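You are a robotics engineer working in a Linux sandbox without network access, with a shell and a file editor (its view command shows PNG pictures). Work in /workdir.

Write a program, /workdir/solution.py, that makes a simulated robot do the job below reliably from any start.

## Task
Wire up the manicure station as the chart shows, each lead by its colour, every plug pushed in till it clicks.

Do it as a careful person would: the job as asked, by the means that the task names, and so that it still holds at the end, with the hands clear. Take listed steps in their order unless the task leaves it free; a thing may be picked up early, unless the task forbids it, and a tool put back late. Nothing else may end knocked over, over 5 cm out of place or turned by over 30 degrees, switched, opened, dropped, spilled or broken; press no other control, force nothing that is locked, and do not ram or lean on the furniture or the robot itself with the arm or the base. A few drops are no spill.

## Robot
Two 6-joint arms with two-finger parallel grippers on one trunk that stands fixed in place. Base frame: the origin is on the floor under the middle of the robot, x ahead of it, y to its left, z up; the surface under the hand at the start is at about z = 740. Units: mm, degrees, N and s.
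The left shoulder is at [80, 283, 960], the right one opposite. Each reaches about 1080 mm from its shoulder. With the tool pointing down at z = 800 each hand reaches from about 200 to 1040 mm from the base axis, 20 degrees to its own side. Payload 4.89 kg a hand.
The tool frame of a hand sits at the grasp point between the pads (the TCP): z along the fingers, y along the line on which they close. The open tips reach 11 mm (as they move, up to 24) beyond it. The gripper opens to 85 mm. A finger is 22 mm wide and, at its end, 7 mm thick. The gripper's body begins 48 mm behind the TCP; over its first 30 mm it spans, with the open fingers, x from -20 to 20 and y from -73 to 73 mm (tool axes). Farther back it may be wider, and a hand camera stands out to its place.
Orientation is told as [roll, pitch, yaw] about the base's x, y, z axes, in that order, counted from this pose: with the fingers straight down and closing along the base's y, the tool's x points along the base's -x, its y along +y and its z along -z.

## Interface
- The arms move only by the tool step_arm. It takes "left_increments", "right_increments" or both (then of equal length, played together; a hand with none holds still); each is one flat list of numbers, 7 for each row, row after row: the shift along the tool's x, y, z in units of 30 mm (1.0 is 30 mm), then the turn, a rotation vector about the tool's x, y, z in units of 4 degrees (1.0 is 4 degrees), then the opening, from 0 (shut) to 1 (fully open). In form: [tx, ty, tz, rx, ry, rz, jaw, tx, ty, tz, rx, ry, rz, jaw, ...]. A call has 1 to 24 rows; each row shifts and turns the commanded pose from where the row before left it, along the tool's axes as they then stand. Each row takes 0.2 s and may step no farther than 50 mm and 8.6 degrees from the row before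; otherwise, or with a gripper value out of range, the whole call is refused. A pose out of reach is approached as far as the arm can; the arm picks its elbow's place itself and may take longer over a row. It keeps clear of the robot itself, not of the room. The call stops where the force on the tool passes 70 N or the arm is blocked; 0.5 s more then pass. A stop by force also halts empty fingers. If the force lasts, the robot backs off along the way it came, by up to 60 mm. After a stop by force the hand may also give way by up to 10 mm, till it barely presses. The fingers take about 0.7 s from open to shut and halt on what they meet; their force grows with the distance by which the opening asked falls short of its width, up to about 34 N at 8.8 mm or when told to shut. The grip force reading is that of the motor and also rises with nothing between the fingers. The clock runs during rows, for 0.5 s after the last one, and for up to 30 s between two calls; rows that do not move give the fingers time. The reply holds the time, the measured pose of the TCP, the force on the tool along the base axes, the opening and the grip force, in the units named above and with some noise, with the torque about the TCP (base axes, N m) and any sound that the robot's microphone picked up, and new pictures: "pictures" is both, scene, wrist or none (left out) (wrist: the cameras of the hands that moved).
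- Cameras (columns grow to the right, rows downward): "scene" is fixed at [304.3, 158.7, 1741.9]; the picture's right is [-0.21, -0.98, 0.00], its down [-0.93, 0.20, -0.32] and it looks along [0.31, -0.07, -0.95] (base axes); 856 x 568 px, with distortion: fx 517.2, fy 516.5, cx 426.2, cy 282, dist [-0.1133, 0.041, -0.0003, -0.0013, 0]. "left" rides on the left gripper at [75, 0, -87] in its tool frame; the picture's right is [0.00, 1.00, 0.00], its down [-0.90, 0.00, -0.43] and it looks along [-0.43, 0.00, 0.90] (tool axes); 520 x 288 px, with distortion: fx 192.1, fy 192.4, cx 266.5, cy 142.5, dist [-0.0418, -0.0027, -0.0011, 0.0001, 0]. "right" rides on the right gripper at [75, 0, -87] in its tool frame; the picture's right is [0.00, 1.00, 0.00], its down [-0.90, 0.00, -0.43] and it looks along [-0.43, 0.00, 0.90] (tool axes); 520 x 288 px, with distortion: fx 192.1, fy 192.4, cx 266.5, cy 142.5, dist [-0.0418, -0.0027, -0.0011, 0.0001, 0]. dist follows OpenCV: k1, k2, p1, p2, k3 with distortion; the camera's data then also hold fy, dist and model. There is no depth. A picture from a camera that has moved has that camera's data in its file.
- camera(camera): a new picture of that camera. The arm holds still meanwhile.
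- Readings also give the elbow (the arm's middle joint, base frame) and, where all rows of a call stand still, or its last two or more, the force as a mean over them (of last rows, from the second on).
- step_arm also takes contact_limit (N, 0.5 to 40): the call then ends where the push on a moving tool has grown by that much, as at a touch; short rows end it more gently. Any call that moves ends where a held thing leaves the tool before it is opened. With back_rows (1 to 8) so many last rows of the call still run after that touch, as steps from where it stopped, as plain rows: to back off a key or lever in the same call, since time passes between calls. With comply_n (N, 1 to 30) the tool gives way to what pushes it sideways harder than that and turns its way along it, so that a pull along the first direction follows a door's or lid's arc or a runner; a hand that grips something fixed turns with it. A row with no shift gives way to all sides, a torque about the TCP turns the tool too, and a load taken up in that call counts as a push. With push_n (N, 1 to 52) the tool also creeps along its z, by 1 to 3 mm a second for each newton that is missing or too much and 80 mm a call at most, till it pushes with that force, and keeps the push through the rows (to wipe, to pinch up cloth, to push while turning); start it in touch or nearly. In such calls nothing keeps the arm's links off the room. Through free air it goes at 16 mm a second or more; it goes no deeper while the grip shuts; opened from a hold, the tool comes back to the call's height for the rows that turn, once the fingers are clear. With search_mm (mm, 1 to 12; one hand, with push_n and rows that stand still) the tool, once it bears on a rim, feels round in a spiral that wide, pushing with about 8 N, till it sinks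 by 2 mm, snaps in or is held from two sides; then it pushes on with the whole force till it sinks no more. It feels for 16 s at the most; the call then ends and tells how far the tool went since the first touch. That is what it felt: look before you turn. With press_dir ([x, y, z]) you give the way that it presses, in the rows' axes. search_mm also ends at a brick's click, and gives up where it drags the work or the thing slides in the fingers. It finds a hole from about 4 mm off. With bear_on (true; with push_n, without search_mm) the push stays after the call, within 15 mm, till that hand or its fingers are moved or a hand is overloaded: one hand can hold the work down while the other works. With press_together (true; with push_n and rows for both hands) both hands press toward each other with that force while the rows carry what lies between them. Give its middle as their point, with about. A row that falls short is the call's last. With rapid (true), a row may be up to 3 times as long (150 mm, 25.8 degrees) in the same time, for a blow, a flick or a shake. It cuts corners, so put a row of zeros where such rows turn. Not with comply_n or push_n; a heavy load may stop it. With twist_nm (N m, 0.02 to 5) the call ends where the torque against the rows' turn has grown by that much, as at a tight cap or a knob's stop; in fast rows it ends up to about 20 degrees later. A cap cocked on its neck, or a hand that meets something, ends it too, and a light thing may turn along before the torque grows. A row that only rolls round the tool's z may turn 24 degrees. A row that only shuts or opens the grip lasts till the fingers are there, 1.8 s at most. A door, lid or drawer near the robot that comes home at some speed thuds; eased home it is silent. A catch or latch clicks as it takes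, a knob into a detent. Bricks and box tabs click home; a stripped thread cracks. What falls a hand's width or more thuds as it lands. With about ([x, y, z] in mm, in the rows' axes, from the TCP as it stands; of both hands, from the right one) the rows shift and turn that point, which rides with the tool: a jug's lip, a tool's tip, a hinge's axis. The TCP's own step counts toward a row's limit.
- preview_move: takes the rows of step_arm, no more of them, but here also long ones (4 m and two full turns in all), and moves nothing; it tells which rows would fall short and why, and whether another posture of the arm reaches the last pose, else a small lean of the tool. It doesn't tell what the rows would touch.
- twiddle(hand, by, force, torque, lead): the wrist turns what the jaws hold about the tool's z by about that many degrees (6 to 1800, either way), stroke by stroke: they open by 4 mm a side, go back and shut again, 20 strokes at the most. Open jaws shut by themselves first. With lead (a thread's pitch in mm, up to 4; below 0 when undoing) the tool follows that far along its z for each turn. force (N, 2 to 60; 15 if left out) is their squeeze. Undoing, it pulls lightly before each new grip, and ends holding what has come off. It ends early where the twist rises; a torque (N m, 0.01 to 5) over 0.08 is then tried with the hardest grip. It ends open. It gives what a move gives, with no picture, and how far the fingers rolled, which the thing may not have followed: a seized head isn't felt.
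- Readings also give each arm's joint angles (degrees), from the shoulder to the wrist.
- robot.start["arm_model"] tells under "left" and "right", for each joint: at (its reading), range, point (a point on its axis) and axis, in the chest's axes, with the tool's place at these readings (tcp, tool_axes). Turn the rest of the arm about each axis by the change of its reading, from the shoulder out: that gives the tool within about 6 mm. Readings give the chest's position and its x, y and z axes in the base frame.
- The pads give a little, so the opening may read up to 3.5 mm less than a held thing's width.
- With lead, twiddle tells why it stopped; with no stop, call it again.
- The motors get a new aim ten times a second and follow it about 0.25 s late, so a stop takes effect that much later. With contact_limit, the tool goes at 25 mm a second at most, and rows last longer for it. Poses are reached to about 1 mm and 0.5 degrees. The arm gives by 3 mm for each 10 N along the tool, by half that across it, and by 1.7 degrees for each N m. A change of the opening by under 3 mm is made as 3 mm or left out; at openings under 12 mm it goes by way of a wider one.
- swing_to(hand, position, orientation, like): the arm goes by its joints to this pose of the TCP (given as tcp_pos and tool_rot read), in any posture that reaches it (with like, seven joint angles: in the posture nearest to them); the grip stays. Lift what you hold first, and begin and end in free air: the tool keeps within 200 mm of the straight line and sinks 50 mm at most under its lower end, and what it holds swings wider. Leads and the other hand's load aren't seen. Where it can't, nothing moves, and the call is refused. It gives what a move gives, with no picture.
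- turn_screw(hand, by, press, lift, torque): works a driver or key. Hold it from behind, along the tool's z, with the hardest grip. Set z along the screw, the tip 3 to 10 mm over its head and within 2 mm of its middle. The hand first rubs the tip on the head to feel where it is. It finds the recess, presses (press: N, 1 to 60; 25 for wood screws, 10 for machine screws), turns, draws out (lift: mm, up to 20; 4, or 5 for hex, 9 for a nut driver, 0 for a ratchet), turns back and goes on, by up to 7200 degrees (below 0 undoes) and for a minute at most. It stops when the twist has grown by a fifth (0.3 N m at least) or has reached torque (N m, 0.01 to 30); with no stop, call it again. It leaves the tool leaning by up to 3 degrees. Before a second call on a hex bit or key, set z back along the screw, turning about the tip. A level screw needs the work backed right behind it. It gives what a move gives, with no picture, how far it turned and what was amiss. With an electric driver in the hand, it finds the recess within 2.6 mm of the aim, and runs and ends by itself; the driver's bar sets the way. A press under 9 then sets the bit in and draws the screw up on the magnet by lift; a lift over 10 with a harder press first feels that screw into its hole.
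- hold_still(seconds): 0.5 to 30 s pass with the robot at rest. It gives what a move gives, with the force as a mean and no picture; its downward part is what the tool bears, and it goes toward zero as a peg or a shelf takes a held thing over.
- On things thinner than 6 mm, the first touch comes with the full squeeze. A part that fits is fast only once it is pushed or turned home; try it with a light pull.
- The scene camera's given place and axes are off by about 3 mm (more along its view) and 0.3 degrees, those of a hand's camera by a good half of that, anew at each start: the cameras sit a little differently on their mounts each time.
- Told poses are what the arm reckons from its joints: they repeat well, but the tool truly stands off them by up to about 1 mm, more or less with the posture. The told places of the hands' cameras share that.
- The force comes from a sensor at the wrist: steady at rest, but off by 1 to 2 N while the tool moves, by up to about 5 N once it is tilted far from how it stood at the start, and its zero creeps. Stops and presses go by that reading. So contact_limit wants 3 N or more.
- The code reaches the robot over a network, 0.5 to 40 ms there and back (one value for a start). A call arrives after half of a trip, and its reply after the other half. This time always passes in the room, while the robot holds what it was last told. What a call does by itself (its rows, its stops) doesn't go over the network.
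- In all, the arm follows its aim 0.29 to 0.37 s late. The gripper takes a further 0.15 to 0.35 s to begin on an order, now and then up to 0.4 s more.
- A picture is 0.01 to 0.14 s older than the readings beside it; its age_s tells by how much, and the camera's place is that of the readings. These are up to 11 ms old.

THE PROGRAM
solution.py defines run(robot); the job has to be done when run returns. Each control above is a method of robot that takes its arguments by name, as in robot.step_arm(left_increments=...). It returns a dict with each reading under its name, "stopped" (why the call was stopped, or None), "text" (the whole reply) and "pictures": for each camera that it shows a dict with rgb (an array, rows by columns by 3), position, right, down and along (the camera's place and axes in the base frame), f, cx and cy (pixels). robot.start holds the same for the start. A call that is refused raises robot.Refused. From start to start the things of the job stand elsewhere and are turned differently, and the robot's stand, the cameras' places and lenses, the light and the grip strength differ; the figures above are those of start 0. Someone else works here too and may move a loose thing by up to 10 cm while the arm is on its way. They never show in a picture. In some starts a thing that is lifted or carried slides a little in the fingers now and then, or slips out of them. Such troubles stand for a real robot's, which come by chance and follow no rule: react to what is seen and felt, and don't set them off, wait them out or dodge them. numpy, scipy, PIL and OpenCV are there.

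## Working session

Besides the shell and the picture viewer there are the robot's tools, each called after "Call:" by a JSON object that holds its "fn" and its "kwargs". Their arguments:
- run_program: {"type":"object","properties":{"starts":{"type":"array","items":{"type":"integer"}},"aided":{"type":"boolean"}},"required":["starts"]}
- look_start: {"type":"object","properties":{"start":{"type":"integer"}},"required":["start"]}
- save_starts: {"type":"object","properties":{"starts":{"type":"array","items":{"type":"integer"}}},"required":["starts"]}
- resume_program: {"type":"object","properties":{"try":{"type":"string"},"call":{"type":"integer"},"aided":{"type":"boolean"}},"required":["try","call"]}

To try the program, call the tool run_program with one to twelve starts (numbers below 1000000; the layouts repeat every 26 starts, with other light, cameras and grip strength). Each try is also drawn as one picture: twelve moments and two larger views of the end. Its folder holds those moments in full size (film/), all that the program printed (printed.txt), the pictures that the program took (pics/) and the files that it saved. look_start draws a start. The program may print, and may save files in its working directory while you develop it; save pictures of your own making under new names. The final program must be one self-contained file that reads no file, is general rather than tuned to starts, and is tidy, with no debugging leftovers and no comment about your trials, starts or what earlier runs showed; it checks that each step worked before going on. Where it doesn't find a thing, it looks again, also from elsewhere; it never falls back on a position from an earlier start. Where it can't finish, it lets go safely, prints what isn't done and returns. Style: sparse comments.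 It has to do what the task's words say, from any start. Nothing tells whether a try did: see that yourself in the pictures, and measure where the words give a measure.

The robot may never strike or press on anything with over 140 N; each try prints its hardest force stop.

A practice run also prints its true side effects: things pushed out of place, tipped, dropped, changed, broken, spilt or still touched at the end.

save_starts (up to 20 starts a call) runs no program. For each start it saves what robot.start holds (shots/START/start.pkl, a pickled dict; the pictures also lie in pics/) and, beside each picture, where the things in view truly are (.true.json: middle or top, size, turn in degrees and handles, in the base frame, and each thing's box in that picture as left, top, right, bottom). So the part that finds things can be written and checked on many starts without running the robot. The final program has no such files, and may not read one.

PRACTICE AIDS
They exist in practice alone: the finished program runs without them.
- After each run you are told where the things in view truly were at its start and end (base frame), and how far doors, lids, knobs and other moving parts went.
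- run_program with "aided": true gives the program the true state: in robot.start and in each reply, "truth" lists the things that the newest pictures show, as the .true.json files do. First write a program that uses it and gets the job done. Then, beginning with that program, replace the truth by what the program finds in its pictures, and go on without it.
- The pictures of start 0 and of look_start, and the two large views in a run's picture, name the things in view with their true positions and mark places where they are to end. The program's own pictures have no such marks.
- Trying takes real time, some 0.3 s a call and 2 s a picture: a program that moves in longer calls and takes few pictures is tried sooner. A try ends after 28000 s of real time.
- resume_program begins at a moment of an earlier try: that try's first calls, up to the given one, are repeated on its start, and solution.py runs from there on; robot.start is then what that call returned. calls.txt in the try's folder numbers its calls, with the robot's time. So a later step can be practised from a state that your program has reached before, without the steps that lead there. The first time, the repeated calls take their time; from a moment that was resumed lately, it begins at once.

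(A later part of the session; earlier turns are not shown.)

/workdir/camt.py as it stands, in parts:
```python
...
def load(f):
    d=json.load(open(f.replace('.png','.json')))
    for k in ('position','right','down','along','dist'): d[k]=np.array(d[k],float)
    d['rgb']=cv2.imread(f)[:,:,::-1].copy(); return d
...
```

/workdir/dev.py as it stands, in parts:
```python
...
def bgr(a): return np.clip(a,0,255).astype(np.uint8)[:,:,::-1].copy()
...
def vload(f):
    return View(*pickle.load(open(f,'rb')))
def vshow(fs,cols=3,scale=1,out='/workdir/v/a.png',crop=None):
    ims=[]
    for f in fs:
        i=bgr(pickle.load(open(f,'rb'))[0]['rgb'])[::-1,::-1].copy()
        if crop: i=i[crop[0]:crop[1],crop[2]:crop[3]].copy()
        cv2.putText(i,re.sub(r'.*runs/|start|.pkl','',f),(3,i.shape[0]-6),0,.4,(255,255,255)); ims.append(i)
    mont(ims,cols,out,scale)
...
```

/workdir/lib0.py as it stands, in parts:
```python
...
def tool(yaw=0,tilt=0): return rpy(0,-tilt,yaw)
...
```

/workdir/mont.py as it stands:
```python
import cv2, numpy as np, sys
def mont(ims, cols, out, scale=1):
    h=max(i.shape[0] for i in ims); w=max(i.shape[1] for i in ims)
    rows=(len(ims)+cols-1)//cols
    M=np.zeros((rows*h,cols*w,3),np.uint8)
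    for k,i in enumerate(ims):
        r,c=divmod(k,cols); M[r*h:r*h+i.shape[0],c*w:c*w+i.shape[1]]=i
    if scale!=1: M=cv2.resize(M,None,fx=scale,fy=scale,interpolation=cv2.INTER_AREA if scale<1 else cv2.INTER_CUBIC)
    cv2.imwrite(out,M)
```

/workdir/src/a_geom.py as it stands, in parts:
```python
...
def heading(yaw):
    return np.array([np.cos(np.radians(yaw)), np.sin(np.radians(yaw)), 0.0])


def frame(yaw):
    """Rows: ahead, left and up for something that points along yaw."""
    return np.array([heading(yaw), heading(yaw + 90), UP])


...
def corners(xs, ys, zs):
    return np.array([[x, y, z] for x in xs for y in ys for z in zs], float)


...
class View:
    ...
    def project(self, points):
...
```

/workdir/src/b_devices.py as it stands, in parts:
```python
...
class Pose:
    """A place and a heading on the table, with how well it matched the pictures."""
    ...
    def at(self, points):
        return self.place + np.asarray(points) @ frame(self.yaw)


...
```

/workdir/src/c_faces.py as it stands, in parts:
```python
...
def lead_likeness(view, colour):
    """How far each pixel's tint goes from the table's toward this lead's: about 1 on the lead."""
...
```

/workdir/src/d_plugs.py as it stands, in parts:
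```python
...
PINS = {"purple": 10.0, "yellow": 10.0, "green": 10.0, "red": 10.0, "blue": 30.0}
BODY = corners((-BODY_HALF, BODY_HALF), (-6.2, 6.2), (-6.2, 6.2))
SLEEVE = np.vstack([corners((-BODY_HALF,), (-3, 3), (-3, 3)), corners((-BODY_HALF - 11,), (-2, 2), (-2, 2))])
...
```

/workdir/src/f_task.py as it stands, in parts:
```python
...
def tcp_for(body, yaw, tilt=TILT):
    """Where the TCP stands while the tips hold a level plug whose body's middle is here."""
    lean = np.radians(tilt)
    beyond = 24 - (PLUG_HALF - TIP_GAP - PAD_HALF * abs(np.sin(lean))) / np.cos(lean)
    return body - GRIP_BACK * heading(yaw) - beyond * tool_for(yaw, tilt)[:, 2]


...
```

```bash
cd /workdir; grep -v -E "loose|stopped" runs/009_start0/log.txt | sed -n '7,215p' | cut -c1-130
```

```text
[3 t5] rail 753.0400700877799
[5 t20] inspect power hub <734.8,81.8 4.1 s0.92>
[8 t26] pushed power hub [751.   89.4 768.1] [-12.2   1.8   0.7]
[9 t27] pushed power hub [751.1  88.9 768.2] [-4.3  0.3  2.7]
[11 t29] inspect power hub <752.8,87.9 -0.1 s0.92>
[14 t35] inspect drill unit <739.7,-186.2 -6.5 s0.93>
[17 t40] pushed drill unit [ 750.5 -198.   764.8] [-17.2  -5.4  -0.2]
[18 t41] pushed drill unit [ 751.4 -198.8  764.7] [-32.9  -9.    3.9]
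[20 t43] inspect drill unit <750.1,-198.1 0.0 s0.94>
[23 t47] inspect foot pedal <742.0,-321.7 -8.1 s0.89>
[26 t52] pushed foot pedal [ 749.7 -335.7  765.9] [-21.8  -3.9   3.7]
[27 t54] pushed foot pedal [ 750.6 -337.   765.9] [-37.6  -9.7   7. ]
[29 t56] inspect foot pedal <749.1,-333.8 -2.1 s0.88>
[32 t60] pushed foot pedal [ 751.1 -354.7  765.5] [-17.3  -3.5   2.9]
[33 t62] pushed foot pedal [ 751.6 -354.6  765.7] [-36.4  -5.3   7.6]
[35 t64] inspect foot pedal <750.6,-337.2 -0.1 s0.88>
[37 t67] job red <675.1,43.9 -5.5 s0.86> ('power hub', 'DRILL')
[39 t72] close red <673.0,44.7 -5.0 s0.90>
[43 t77] down [0.4 0.1 0.6] [-0.6  0.3 -0.3]
[44 t78] shut 13.2 [0.4 0.1 0.6] [-0.8  0.5 -0.1]
[46 t81] inspect power hub <750.4,86.9 0.0 s0.87>
[48 t84] gap power hub <750.8,86.7 0.0 s0.63> 13.2
[52 t88] push -14.5 [0. 0. 0.] [-14.5  -0.8   0.3] 
[53 t89] push -12.2 [-0.2 -0.5 -0.2] [-12.2  -1.   -0.7] 
[54 t90] push -11.3 [-1.1  1.9 -1. ] [-11.3   0.3   0. ] 
[55 t91] push -10.7 [-3.1  1.  -0.1] [-10.7   0.4   0.2] 
[56 t92] push -9.5 [-6.4  0.7  0.4] [-9.5  0.4  0.3] 
[57 t93] push -9.1 [-7.9  0.5  0.5] [-9.1  0.5  0.4] 
[58 t94] push -8.6 [-11.    0.2   2.4] [-8.6  0.8  0.2] 
[59 t94] push -7.8 [-12.5   0.2   2.8] [-7.8  0.5  0.4] 
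[60 t95] push -7.4 [-14.7  -0.1   3.2] [-7.4  0.5  0.4] 
[66 t104] SETBACK the red plug did not click into the power hub
[67 t106] job red <699.2,27.4 -15.9 s0.89> ('power hub', 'DRILL')
[69 t111] close red <697.0,28.9 -14.8 s0.91>
[74 t116] down [ 0.3  0.2 -0.6] [-1.1  0.   0. ]
[75 t118] shut 13.2 [ 0.3  0.2 -0.6] [-0.7  0.   0.4]
[77 t121] inspect power hub <740.6,88.9 -4.5 s0.88>
[79 t124] gap power hub <740.4,89.6 -4.5 s0.64> 12.8
[82 t127] push -14.0 [0. 0. 0.] [-14.    0.1   0.1] 
[83 t128] push -13.2 [ 0.3  0.1 -0.1] [-13.2  -0.1   0. ] 
[84 t129] push -11.3 [-0.2  0.9 -0.3] [-11.3   0.    0.1] 
[85 t130] push -10.6 [-2.4  0.4  0.6] [-10.6   0.3  -0.1] 
[86 t130] push -9.9 [-4.4  0.2  0.6] [-9.9  0.3  0.1] 
[87 t131] push -9.1 [-6.6  0.2  1.3] [-9.1  0.4  0.2] 
[88 t132] push -8.1 [-7.4  0.1  1.5] [-8.1  0.2  0.1] 
[89 t133] push -6.2 [-7.4 -2.1  1.3] [-6.2  0.   0.1] 
[90 t134] push -4.5 [-7.8 -2.4  1.4] [-4.5 -0.3  0. ] 
[91 t135] push -3.4 [-7.8 -2.7  0.3] [-3.4 -0.3 -0.1] 
[92 t136] push -1.9 [-6.2 -1.2 -0.6] [-1.9 -0.8  0.2] 
[93 t136] push -0.3 [-7.  -2.8  0.2] [-0.3 -1.  -0.1] 
[94 t137] push 1.5 [-7.7 -2.6  0.8] [ 1.5 -1.   0.2] 
[95 t138] push 2.8 [-7.  -1.5  0.6] [ 2.8 -1.5 -0.1] 
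[96 t139] push 4.9 [-6.5 -2.6  0. ] [ 4.9 -1.7  0.2] 
[97 t140] push 5.8 [-7.9 -3.   1.3] [ 5.8 -1.9  0.1] 
[98 t141] push 7.0 [-8.9 -2.5  1.8] [ 7.  -2.5  0. ] 
[99 t142] push 7.1 [-12.1  -2.3   2.2] [ 7.1 -2.5  0.1] 
[100 t143] push 7.3 [-17.4  -2.6   1.2] [ 7.3 -2.4  0.3] 
[101 t143] push 7.5 [-19.8  -2.9   1.2] [ 7.5 -2.5  0.5] 
[102 t144] push 7.9 [-21.2  -0.4   1.1] [ 7.9 -2.6  0.4] 
[103 t145] push 8.2 [-25.   -2.9   2.3] [ 8.2 -2.5  0.5] 
[104 t146] push 8.7 [-29.   -0.8   2.7] [ 8.7 -2.2  0.6] 
[105 t147] push 8.8 [-29.9  -0.8   3.1] [ 8.8 -2.2  0.6] 
[106 t148] heard snap
[106 t148] push 12.0 [-26.    0.4   0.9] [12.  -2.2  0.6] snap
[107 t149] more [-26.2   0.3   0.9] [12.1 -2.2  0.6]
[112 t156] job red <672.6,-38.2 -12.7 s0.86> ('drill unit', 'POWER')
[114 t162] close red <671.0,-37.2 -12.5 s0.91>
[118 t166] down [ 0.3  0.5 -0.3] [-0.4 -0.4 -0.1]
[119 t168] shut 12.8 [ 0.3  0.5 -0.3] [-0.2 -0.2  0.1]
[121 t171] inspect drill unit <750.3,-198.1 0.1 s0.94>
[123 t174] gap drill unit <749.1,-197.8 0.1 s0.56> 12.8
[127 t178] push -12.8 [0. 0. 0.] [-12.8   0.7   0.2] 
[128 t179] push -12.0 [-0.  -0.2  0.3] [-12.    0.4   0.2] 
[129 t180] push -11.0 [0.1 0.3 0.2] [-11.    0.    0.3] 
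[130 t181] push -8.9 [-0.3 -1.   0.1] [-8.9  0.2  0.1] 
[131 t182] push -8.4 [-2.7 -1.6  0.6] [-8.4  0.3  0. ] 
[132 t183] push -7.1 [-4.5 -1.7  1. ] [-7.1  0.1 -0.1] 
[133 t184] push -6.4 [-5.2 -2.1  1.1] [-6.4  0.4  0.2] 
[134 t184] push -5.6 [-7.6 -1.8  1.7] [-5.6  0.2  0.2] 
[135 t185] push -4.6 [-10.1  -1.6   2.5] [-4.6  0.3  0.2] 
[136 t186] push -3.5 [-8.9 -1.2  1.8] [-3.5  0.4  0.1] 
[137 t187] heard snap
[137 t187] push -1.4 [-9.1 -0.8  1.6] [-1.4  0.2  0.2] snap
[138 t188] more [-9.9 -1.2  0. ] [-0.4  0.2  0.2]
[143 t195] job blue <640.5,-168.5 -10.1 s0.85> ('drill unit', 'PEDAL')
[145 t200] close blue <638.9,-168.0 -8.7 s0.89>
[150 t206] down [ 0.5 -0.3  0.9] [-0.6 -0.4  0.1]
[151 t207] shut 13.2 [ 0.4 -0.4  0.8] [-0.8 -0.1  0.1]
[153 t211] inspect drill unit <750.5,-198.3 0.1 s0.90>
[155 t214] gap drill unit <749.6,-197.5 0.1 s0.40> 13.2
[158 t217] push -34.2 [0. 0. 0.] [-34.2  -0.5   0.1] 
[159 t218] push -32.5 [ 0.   0.1 -0.5] [-32.5  -0.7  -0.2] 
[160 t218] push -31.2 [-0.1  0.2 -0.3] [-31.2   0.1  -0.3] 
[161 t219] push -29.5 [-1.6  1.3  0.3] [-29.5   0.1  -0.1] 
[162 t220] push -28.6 [-0.6  1.7  0. ] [-28.6   0.2  -0.3] 
[163 t221] push -26.4 [-0.7  2.3 -0.3] [-26.4   0.2  -0.1] 
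[164 t222] push -25.2 [-1.2  3.3  0.1] [-25.2   0.2  -0.2] 
[165 t223] push -23.5 [-0.5  1.8  0.3] [-23.5   0.1  -0.3] 
[166 t224] push -21.1 [-1.7  2.1  0.1] [-21.1   0.4  -0.4] 
[167 t225] push -18.2 [-3.   0.4  0.2] [-18.2   0.5  -0.3] 
[168 t225] push -15.6 [-2.6  1.   0.1] [-15.6   0.5  -0.1] 
[169 t226] push -13.6 [-5.7  0.1  0.8] [-13.6   0.8  -0.2] 
[170 t227] push -11.6 [-11.    0.1   2.2] [-11.6   0.5   0. ] 
[171 t228] push -8.2 [-7.7  0.2  0.6] [-8.2  0.6 -0.1] 
[172 t229] push -5.3 [-8.3  0.8  1.2] [-5.3  0.5 -0.2] 
[173 t230] push -3.6 [-8.2 -0.1  1.2] [-3.6  0.6 -0.1] 
[174 t231] heard snap
[174 t231] push -2.2 [-8.3  0.1 -0.5] [-2.2  0.7 -0.2] snap
[175 t232] more [-13.5   0.1   0.1] [-1.8  0.8 -0.1]
[180 t238] job blue <662.0,-278.1 -4.9 s0.86> ('foot pedal', 'SIGNAL')
[182 t243] close blue <660.5,-277.6 -3.9 s0.85>
[186 t248] down [-0.3 -0.4 -0. ] [-0.2  0.3 -0.5]
[187 t249] shut 13.2 [-0.3 -0.4 -0. ] [ 0.  -0.1 -0.4]
[189 t252] inspect foot pedal <750.2,-337.2 -0.1 s0.88>
[191 t255] gap foot pedal <750.2,-337.5 -0.1 s0.65> 12.8
[195 t259] push -34.4 [0. 0. 0.] [-34.4   0.1   0.3] 
[196 t260] push -33.2 [0.3 0.3 0.1] [-33.2  -0.2   0.3] 
[197 t261] push -31.7 [-1.6  0.2 -1. ] [-31.7   0.4   0.2] 
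[198 t262] push -31.3 [-3.3  0.7 -1.5] [-31.3   0.1  -0.1] 
[199 t262] push -30.6 [-6.5 -0.6 -1.8] [-30.6   0.4  -0.2] 
[200 t263] push -27.4 [-0.9  0.3 -2.9] [-27.4   0.   -0.8] 
[201 t264] push -26.7 [-1.4  0.3 -2.6] [-26.7  -0.1  -0.2] 
[202 t265] push -24.4 [-1.5 -0.2 -2.7] [-24.4   0.5  -0.4] 
[203 t266] push -22.5 [-4.1  0.6 -2.9] [-22.5   0.4  -1.4] 
[204 t267] push -21.0 [-8.5 -0.1 -1.8] [-21.    0.6  -1.3] 
[205 t268] push -18.8 [-10.4  -0.3  -1.3] [-18.8   0.4  -1.2] 
[206 t269] push -17.2 [-15.8  -0.3   0.7] [-17.2   0.4  -0.8] 
[207 t270] push -13.6 [-15.8  -1.2   2.2] [-13.6   0.5  -0.6] 
[208 t270] push -12.6 [-20.2  -0.    2.7] [-12.6   0.5  -0.3] 
[209 t271] push -9.8 [-21.8  -0.7   2.8] [-9.8  0.7  0. ] 
[210 t272] push -6.1 [-22.7   0.5   3.7] [-6.1  0.4 -0.5] 
[211 t273] heard snap
[211 t273] push -2.7 [-19.2  -0.7   0.2] [-2.7  0.5 -0.1] snap
[212 t274] more [-19.2  -0.8   0.6] [-2.6  0.5 -0.1]
[217 t281] job purple <619.7,137.3 20.5 s0.86> ('power hub', 'LAMP')
[219 t285] close purple <618.6,137.7 19.9 s0.91>
[224 t292] SETBACK the left arm does not reach its aim
[225 t294] job purple <619.8,137.2 20.6 s0.85> ('power hub', 'LAMP')
[227 t298] close purple <618.6,137.7 19.7 s0.91>
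[232 t304] SETBACK the left arm does not reach its aim
[233 t307] job purple <619.7,137.4 20.8 s0.85> ('power hub', 'LAMP')
[235 t311] close purple <618.6,137.8 19.6 s0.90>
[240 t317] SETBACK the left arm does not reach its aim
[241 t320] job purple <619.4,137.3 20.5 s0.85> ('power hub', 'LAMP')
[243 t324] close purple <618.6,137.9 19.8 s0.90>
[248 t330] SETBACK the left arm does not reach its aim
[249 t333] job purple <619.6,137.2 20.3 s0.85> ('power hub', 'LAMP')
[251 t338] close purple <618.6,137.9 19.6 s0.90>
[256 t344] SETBACK the left arm does not reach its aim
[257 t347] job purple <619.9,137.4 20.4 s0.84> ('power hub', 'LAMP')
[259 t353] close purple <618.6,137.9 19.6 s0.90>
[264 t359] SETBACK the left arm does not reach its aim
[265 t362] job purple <619.8,137.4 20.8 s0.85> ('power hub', 'LAMP')
[267 t366] close purple <619.0,138.1 19.6 s0.91>
[272 t373] SETBACK the left arm does not reach its aim
[273 t375] job purple <619.5,137.2 20.2 s0.85> ('power hub', 'LAMP')
[275 t380] close purple <618.7,138.0 19.8 s0.90>
[280 t386] SETBACK the left arm does not reach its aim
[281 t388] job purple <619.9,137.6 20.9 s0.85> ('power hub', 'LAMP')
[283 t393] close purple <618.8,138.1 19.7 s0.91>
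[288 t399] SETBACK the left arm does not reach its aim
```

```bash
cd /workdir && python -c "
from dev import *
fs=sorted(glob.glob('runs/009_start0/v*.pkl'))
fs=[f for f in fs if 36<int(f.split('/v')[1][:3])<218]
fs=[f for f in fs if 'right' in f or int(f.split('/v')[1][:3]) in (217,)]
vshow(fs[5:25],4,.9)"
```

```text
(no output)
```

View /workdir/v/a.png

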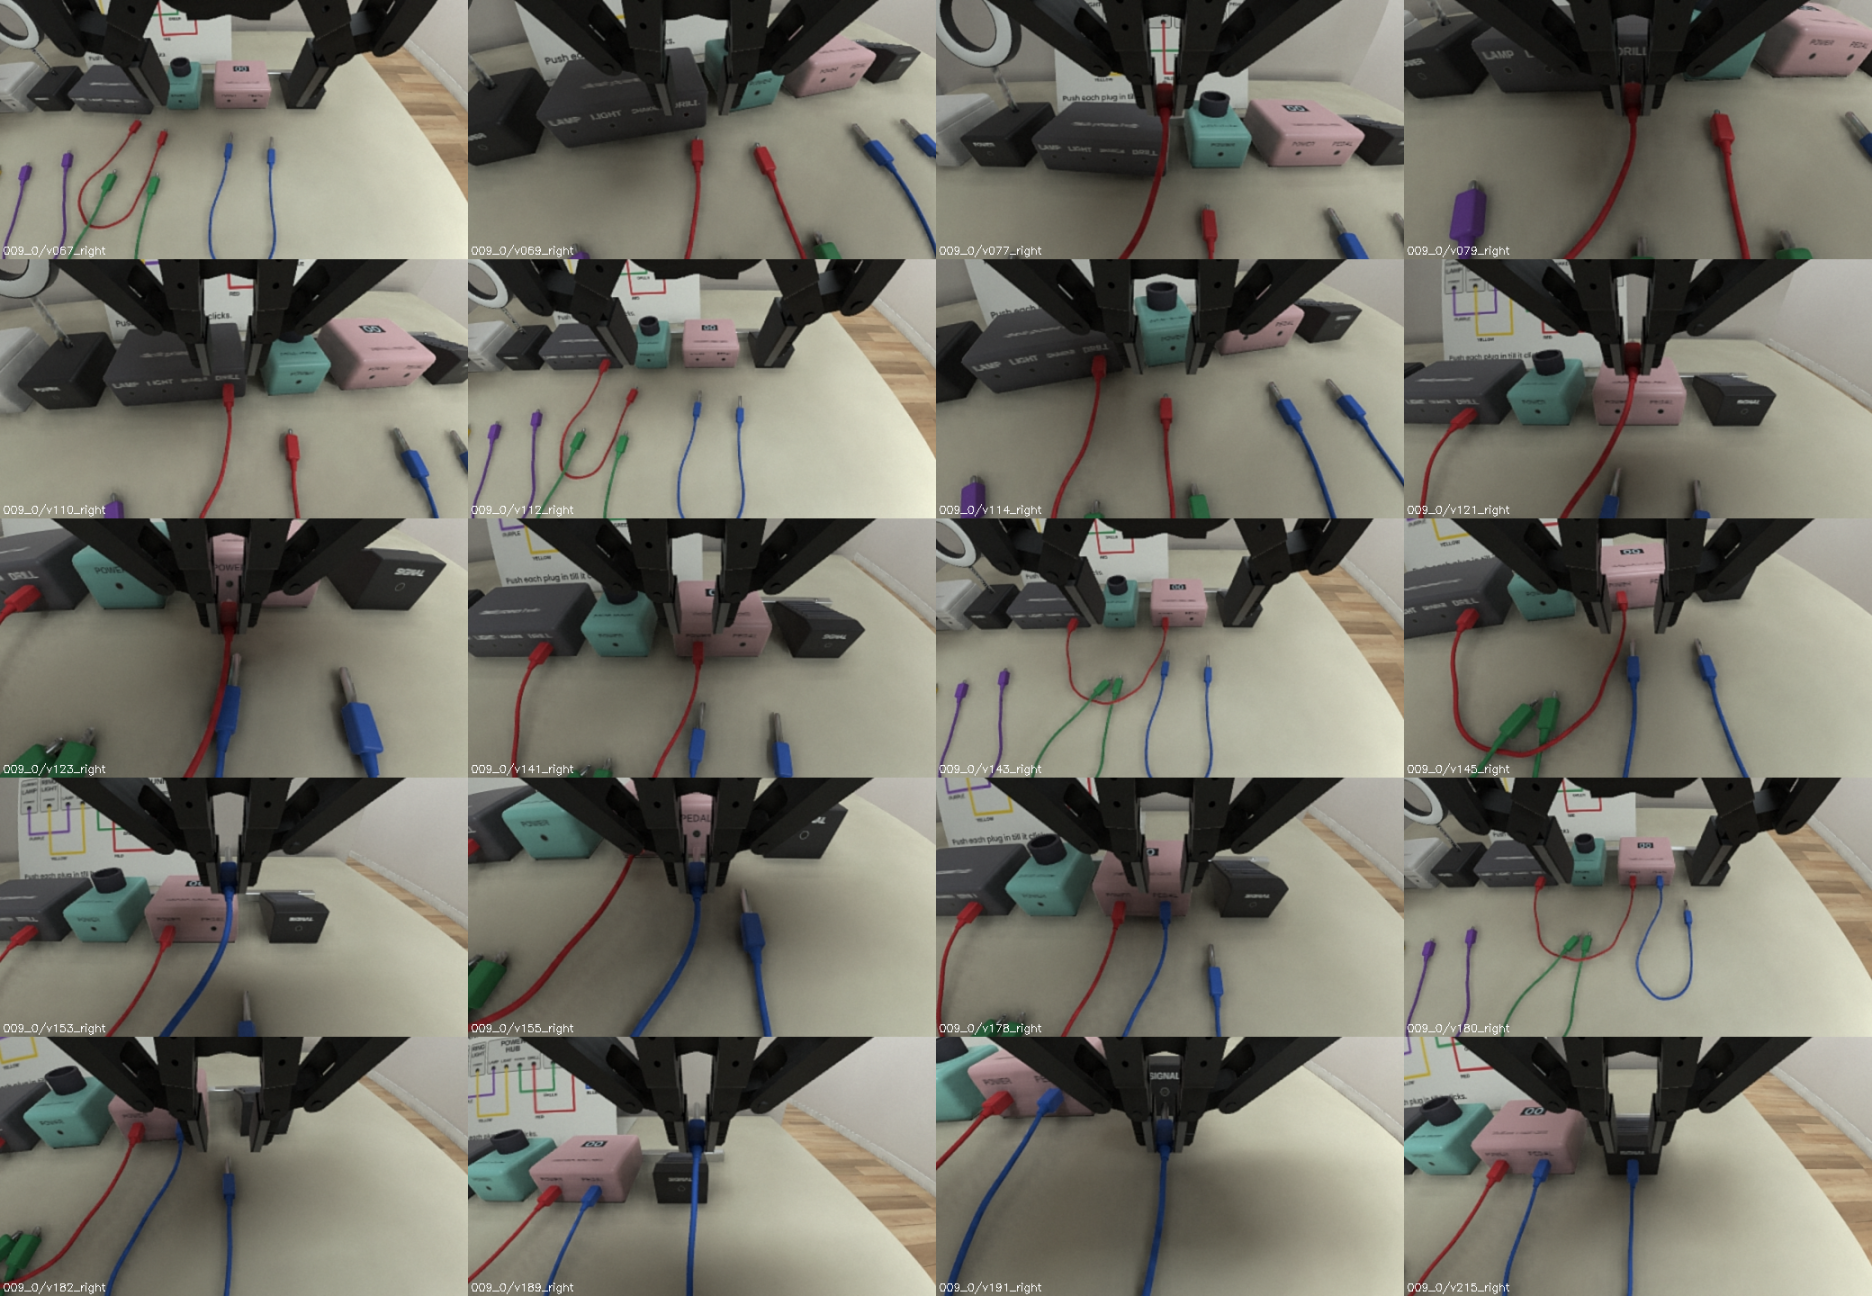

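```bash
cd /workdir && cat > t3.py <<'E'
from dev import *
ims=[]
for f,c in [('009_start0/v048_right','red'),('009_start0/v079_right','red'),('009_start0/v123_right','red'),('009_start0/v155_right','blue'),('009_start0/v191_right','blue')]:
    v=vload(f'runs/{f}.pkl'); T=pickle.load(open('runs/'+f.replace('/v','/t')[:-6]+'.pkl','rb'))
    t=min([t for t in T if t['name']==c+' plug'],key=lambda t:np.linalg.norm(t['centre']-v.tcp))
    yaw=np.degrees(np.arctan2(-v.tool[1,0],-v.tool[0,0]))
    body=v.tcp-tcp_for(np.zeros(3),yaw); pose=Pose(body,yaw)
    print(t, frame(yaw)@(t['centre']-heading(yaw)*(PINS[c]-10)/2-body))
    K=6; x0,y0=[int(a) for a in v.project(body)-[30,40]]
    for img in (bgr(v.rgb*1.8), bgr(np.dstack([lead_likeness(v,c)*255,v.clear*60,v.clear*60]))):
        im=cv2.resize(img[y0:y0+90,x0:x0+60],None,fx=K,fy=K,interpolation=cv2.INTER_CUBIC)
        for part in (BODY,SLEEVE,corners((14,14+PINS[c]),(-2.5,2.5),(0,))):
            h=cv2.convexHull(((v.project(pose.at(part))-[x0,y0]+.5)*K).astype(np.int32)); cv2.polylines(im,[h],True,(0,255,0),1)
        ims.append(im[::-1,::-1])
mont(ims[::2]+ims[1::2],5,'v/a.png')
E
python t3.py
```

```text
{'name': 'red plug', 'centre': [706.0, 28.0, 767.0], 'size': [13.0, 13.0, 48.0], 'yaw': -90.0, 'tilt': 90, 'foot_top_z': [761.0, 774.0]} [ 1.9 -0.3 -1. ]
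{'name': 'red plug', 'centre': [693.0, 33.0, 768.0], 'size': [13.0, 13.0, 48.0], 'yaw': -94.0, 'tilt': 90, 'foot_top_z': [761.0, 774.0]} [ 2.4 -0.4  1.1]
{'name': 'red plug', 'centre': [706.0, -169.0, 766.0], 'size': [13.0, 13.0, 48.0], 'yaw': -90.0, 'tilt': 90, 'foot_top_z': [760.0, 773.0]} [ 2.3 -0.2 -0.1]
{'name': 'blue plug', 'centre': [696.0, -226.0, 766.0], 'size': [13.0, 13.0, 68.0], 'yaw': -90.0, 'tilt': 90, 'foot_top_z': [759.0, 773.0]} [ 2.4 -0.3 -0.4]
{'name': 'blue plug', 'centre': [697.0, -337.0, 766.0], 'size': [13.0, 13.0, 68.0], 'yaw': -90.0, 'tilt': 93, 'foot_top_z': [757.0, 774.0]} [ 3.5 -0.3  0.8]
```

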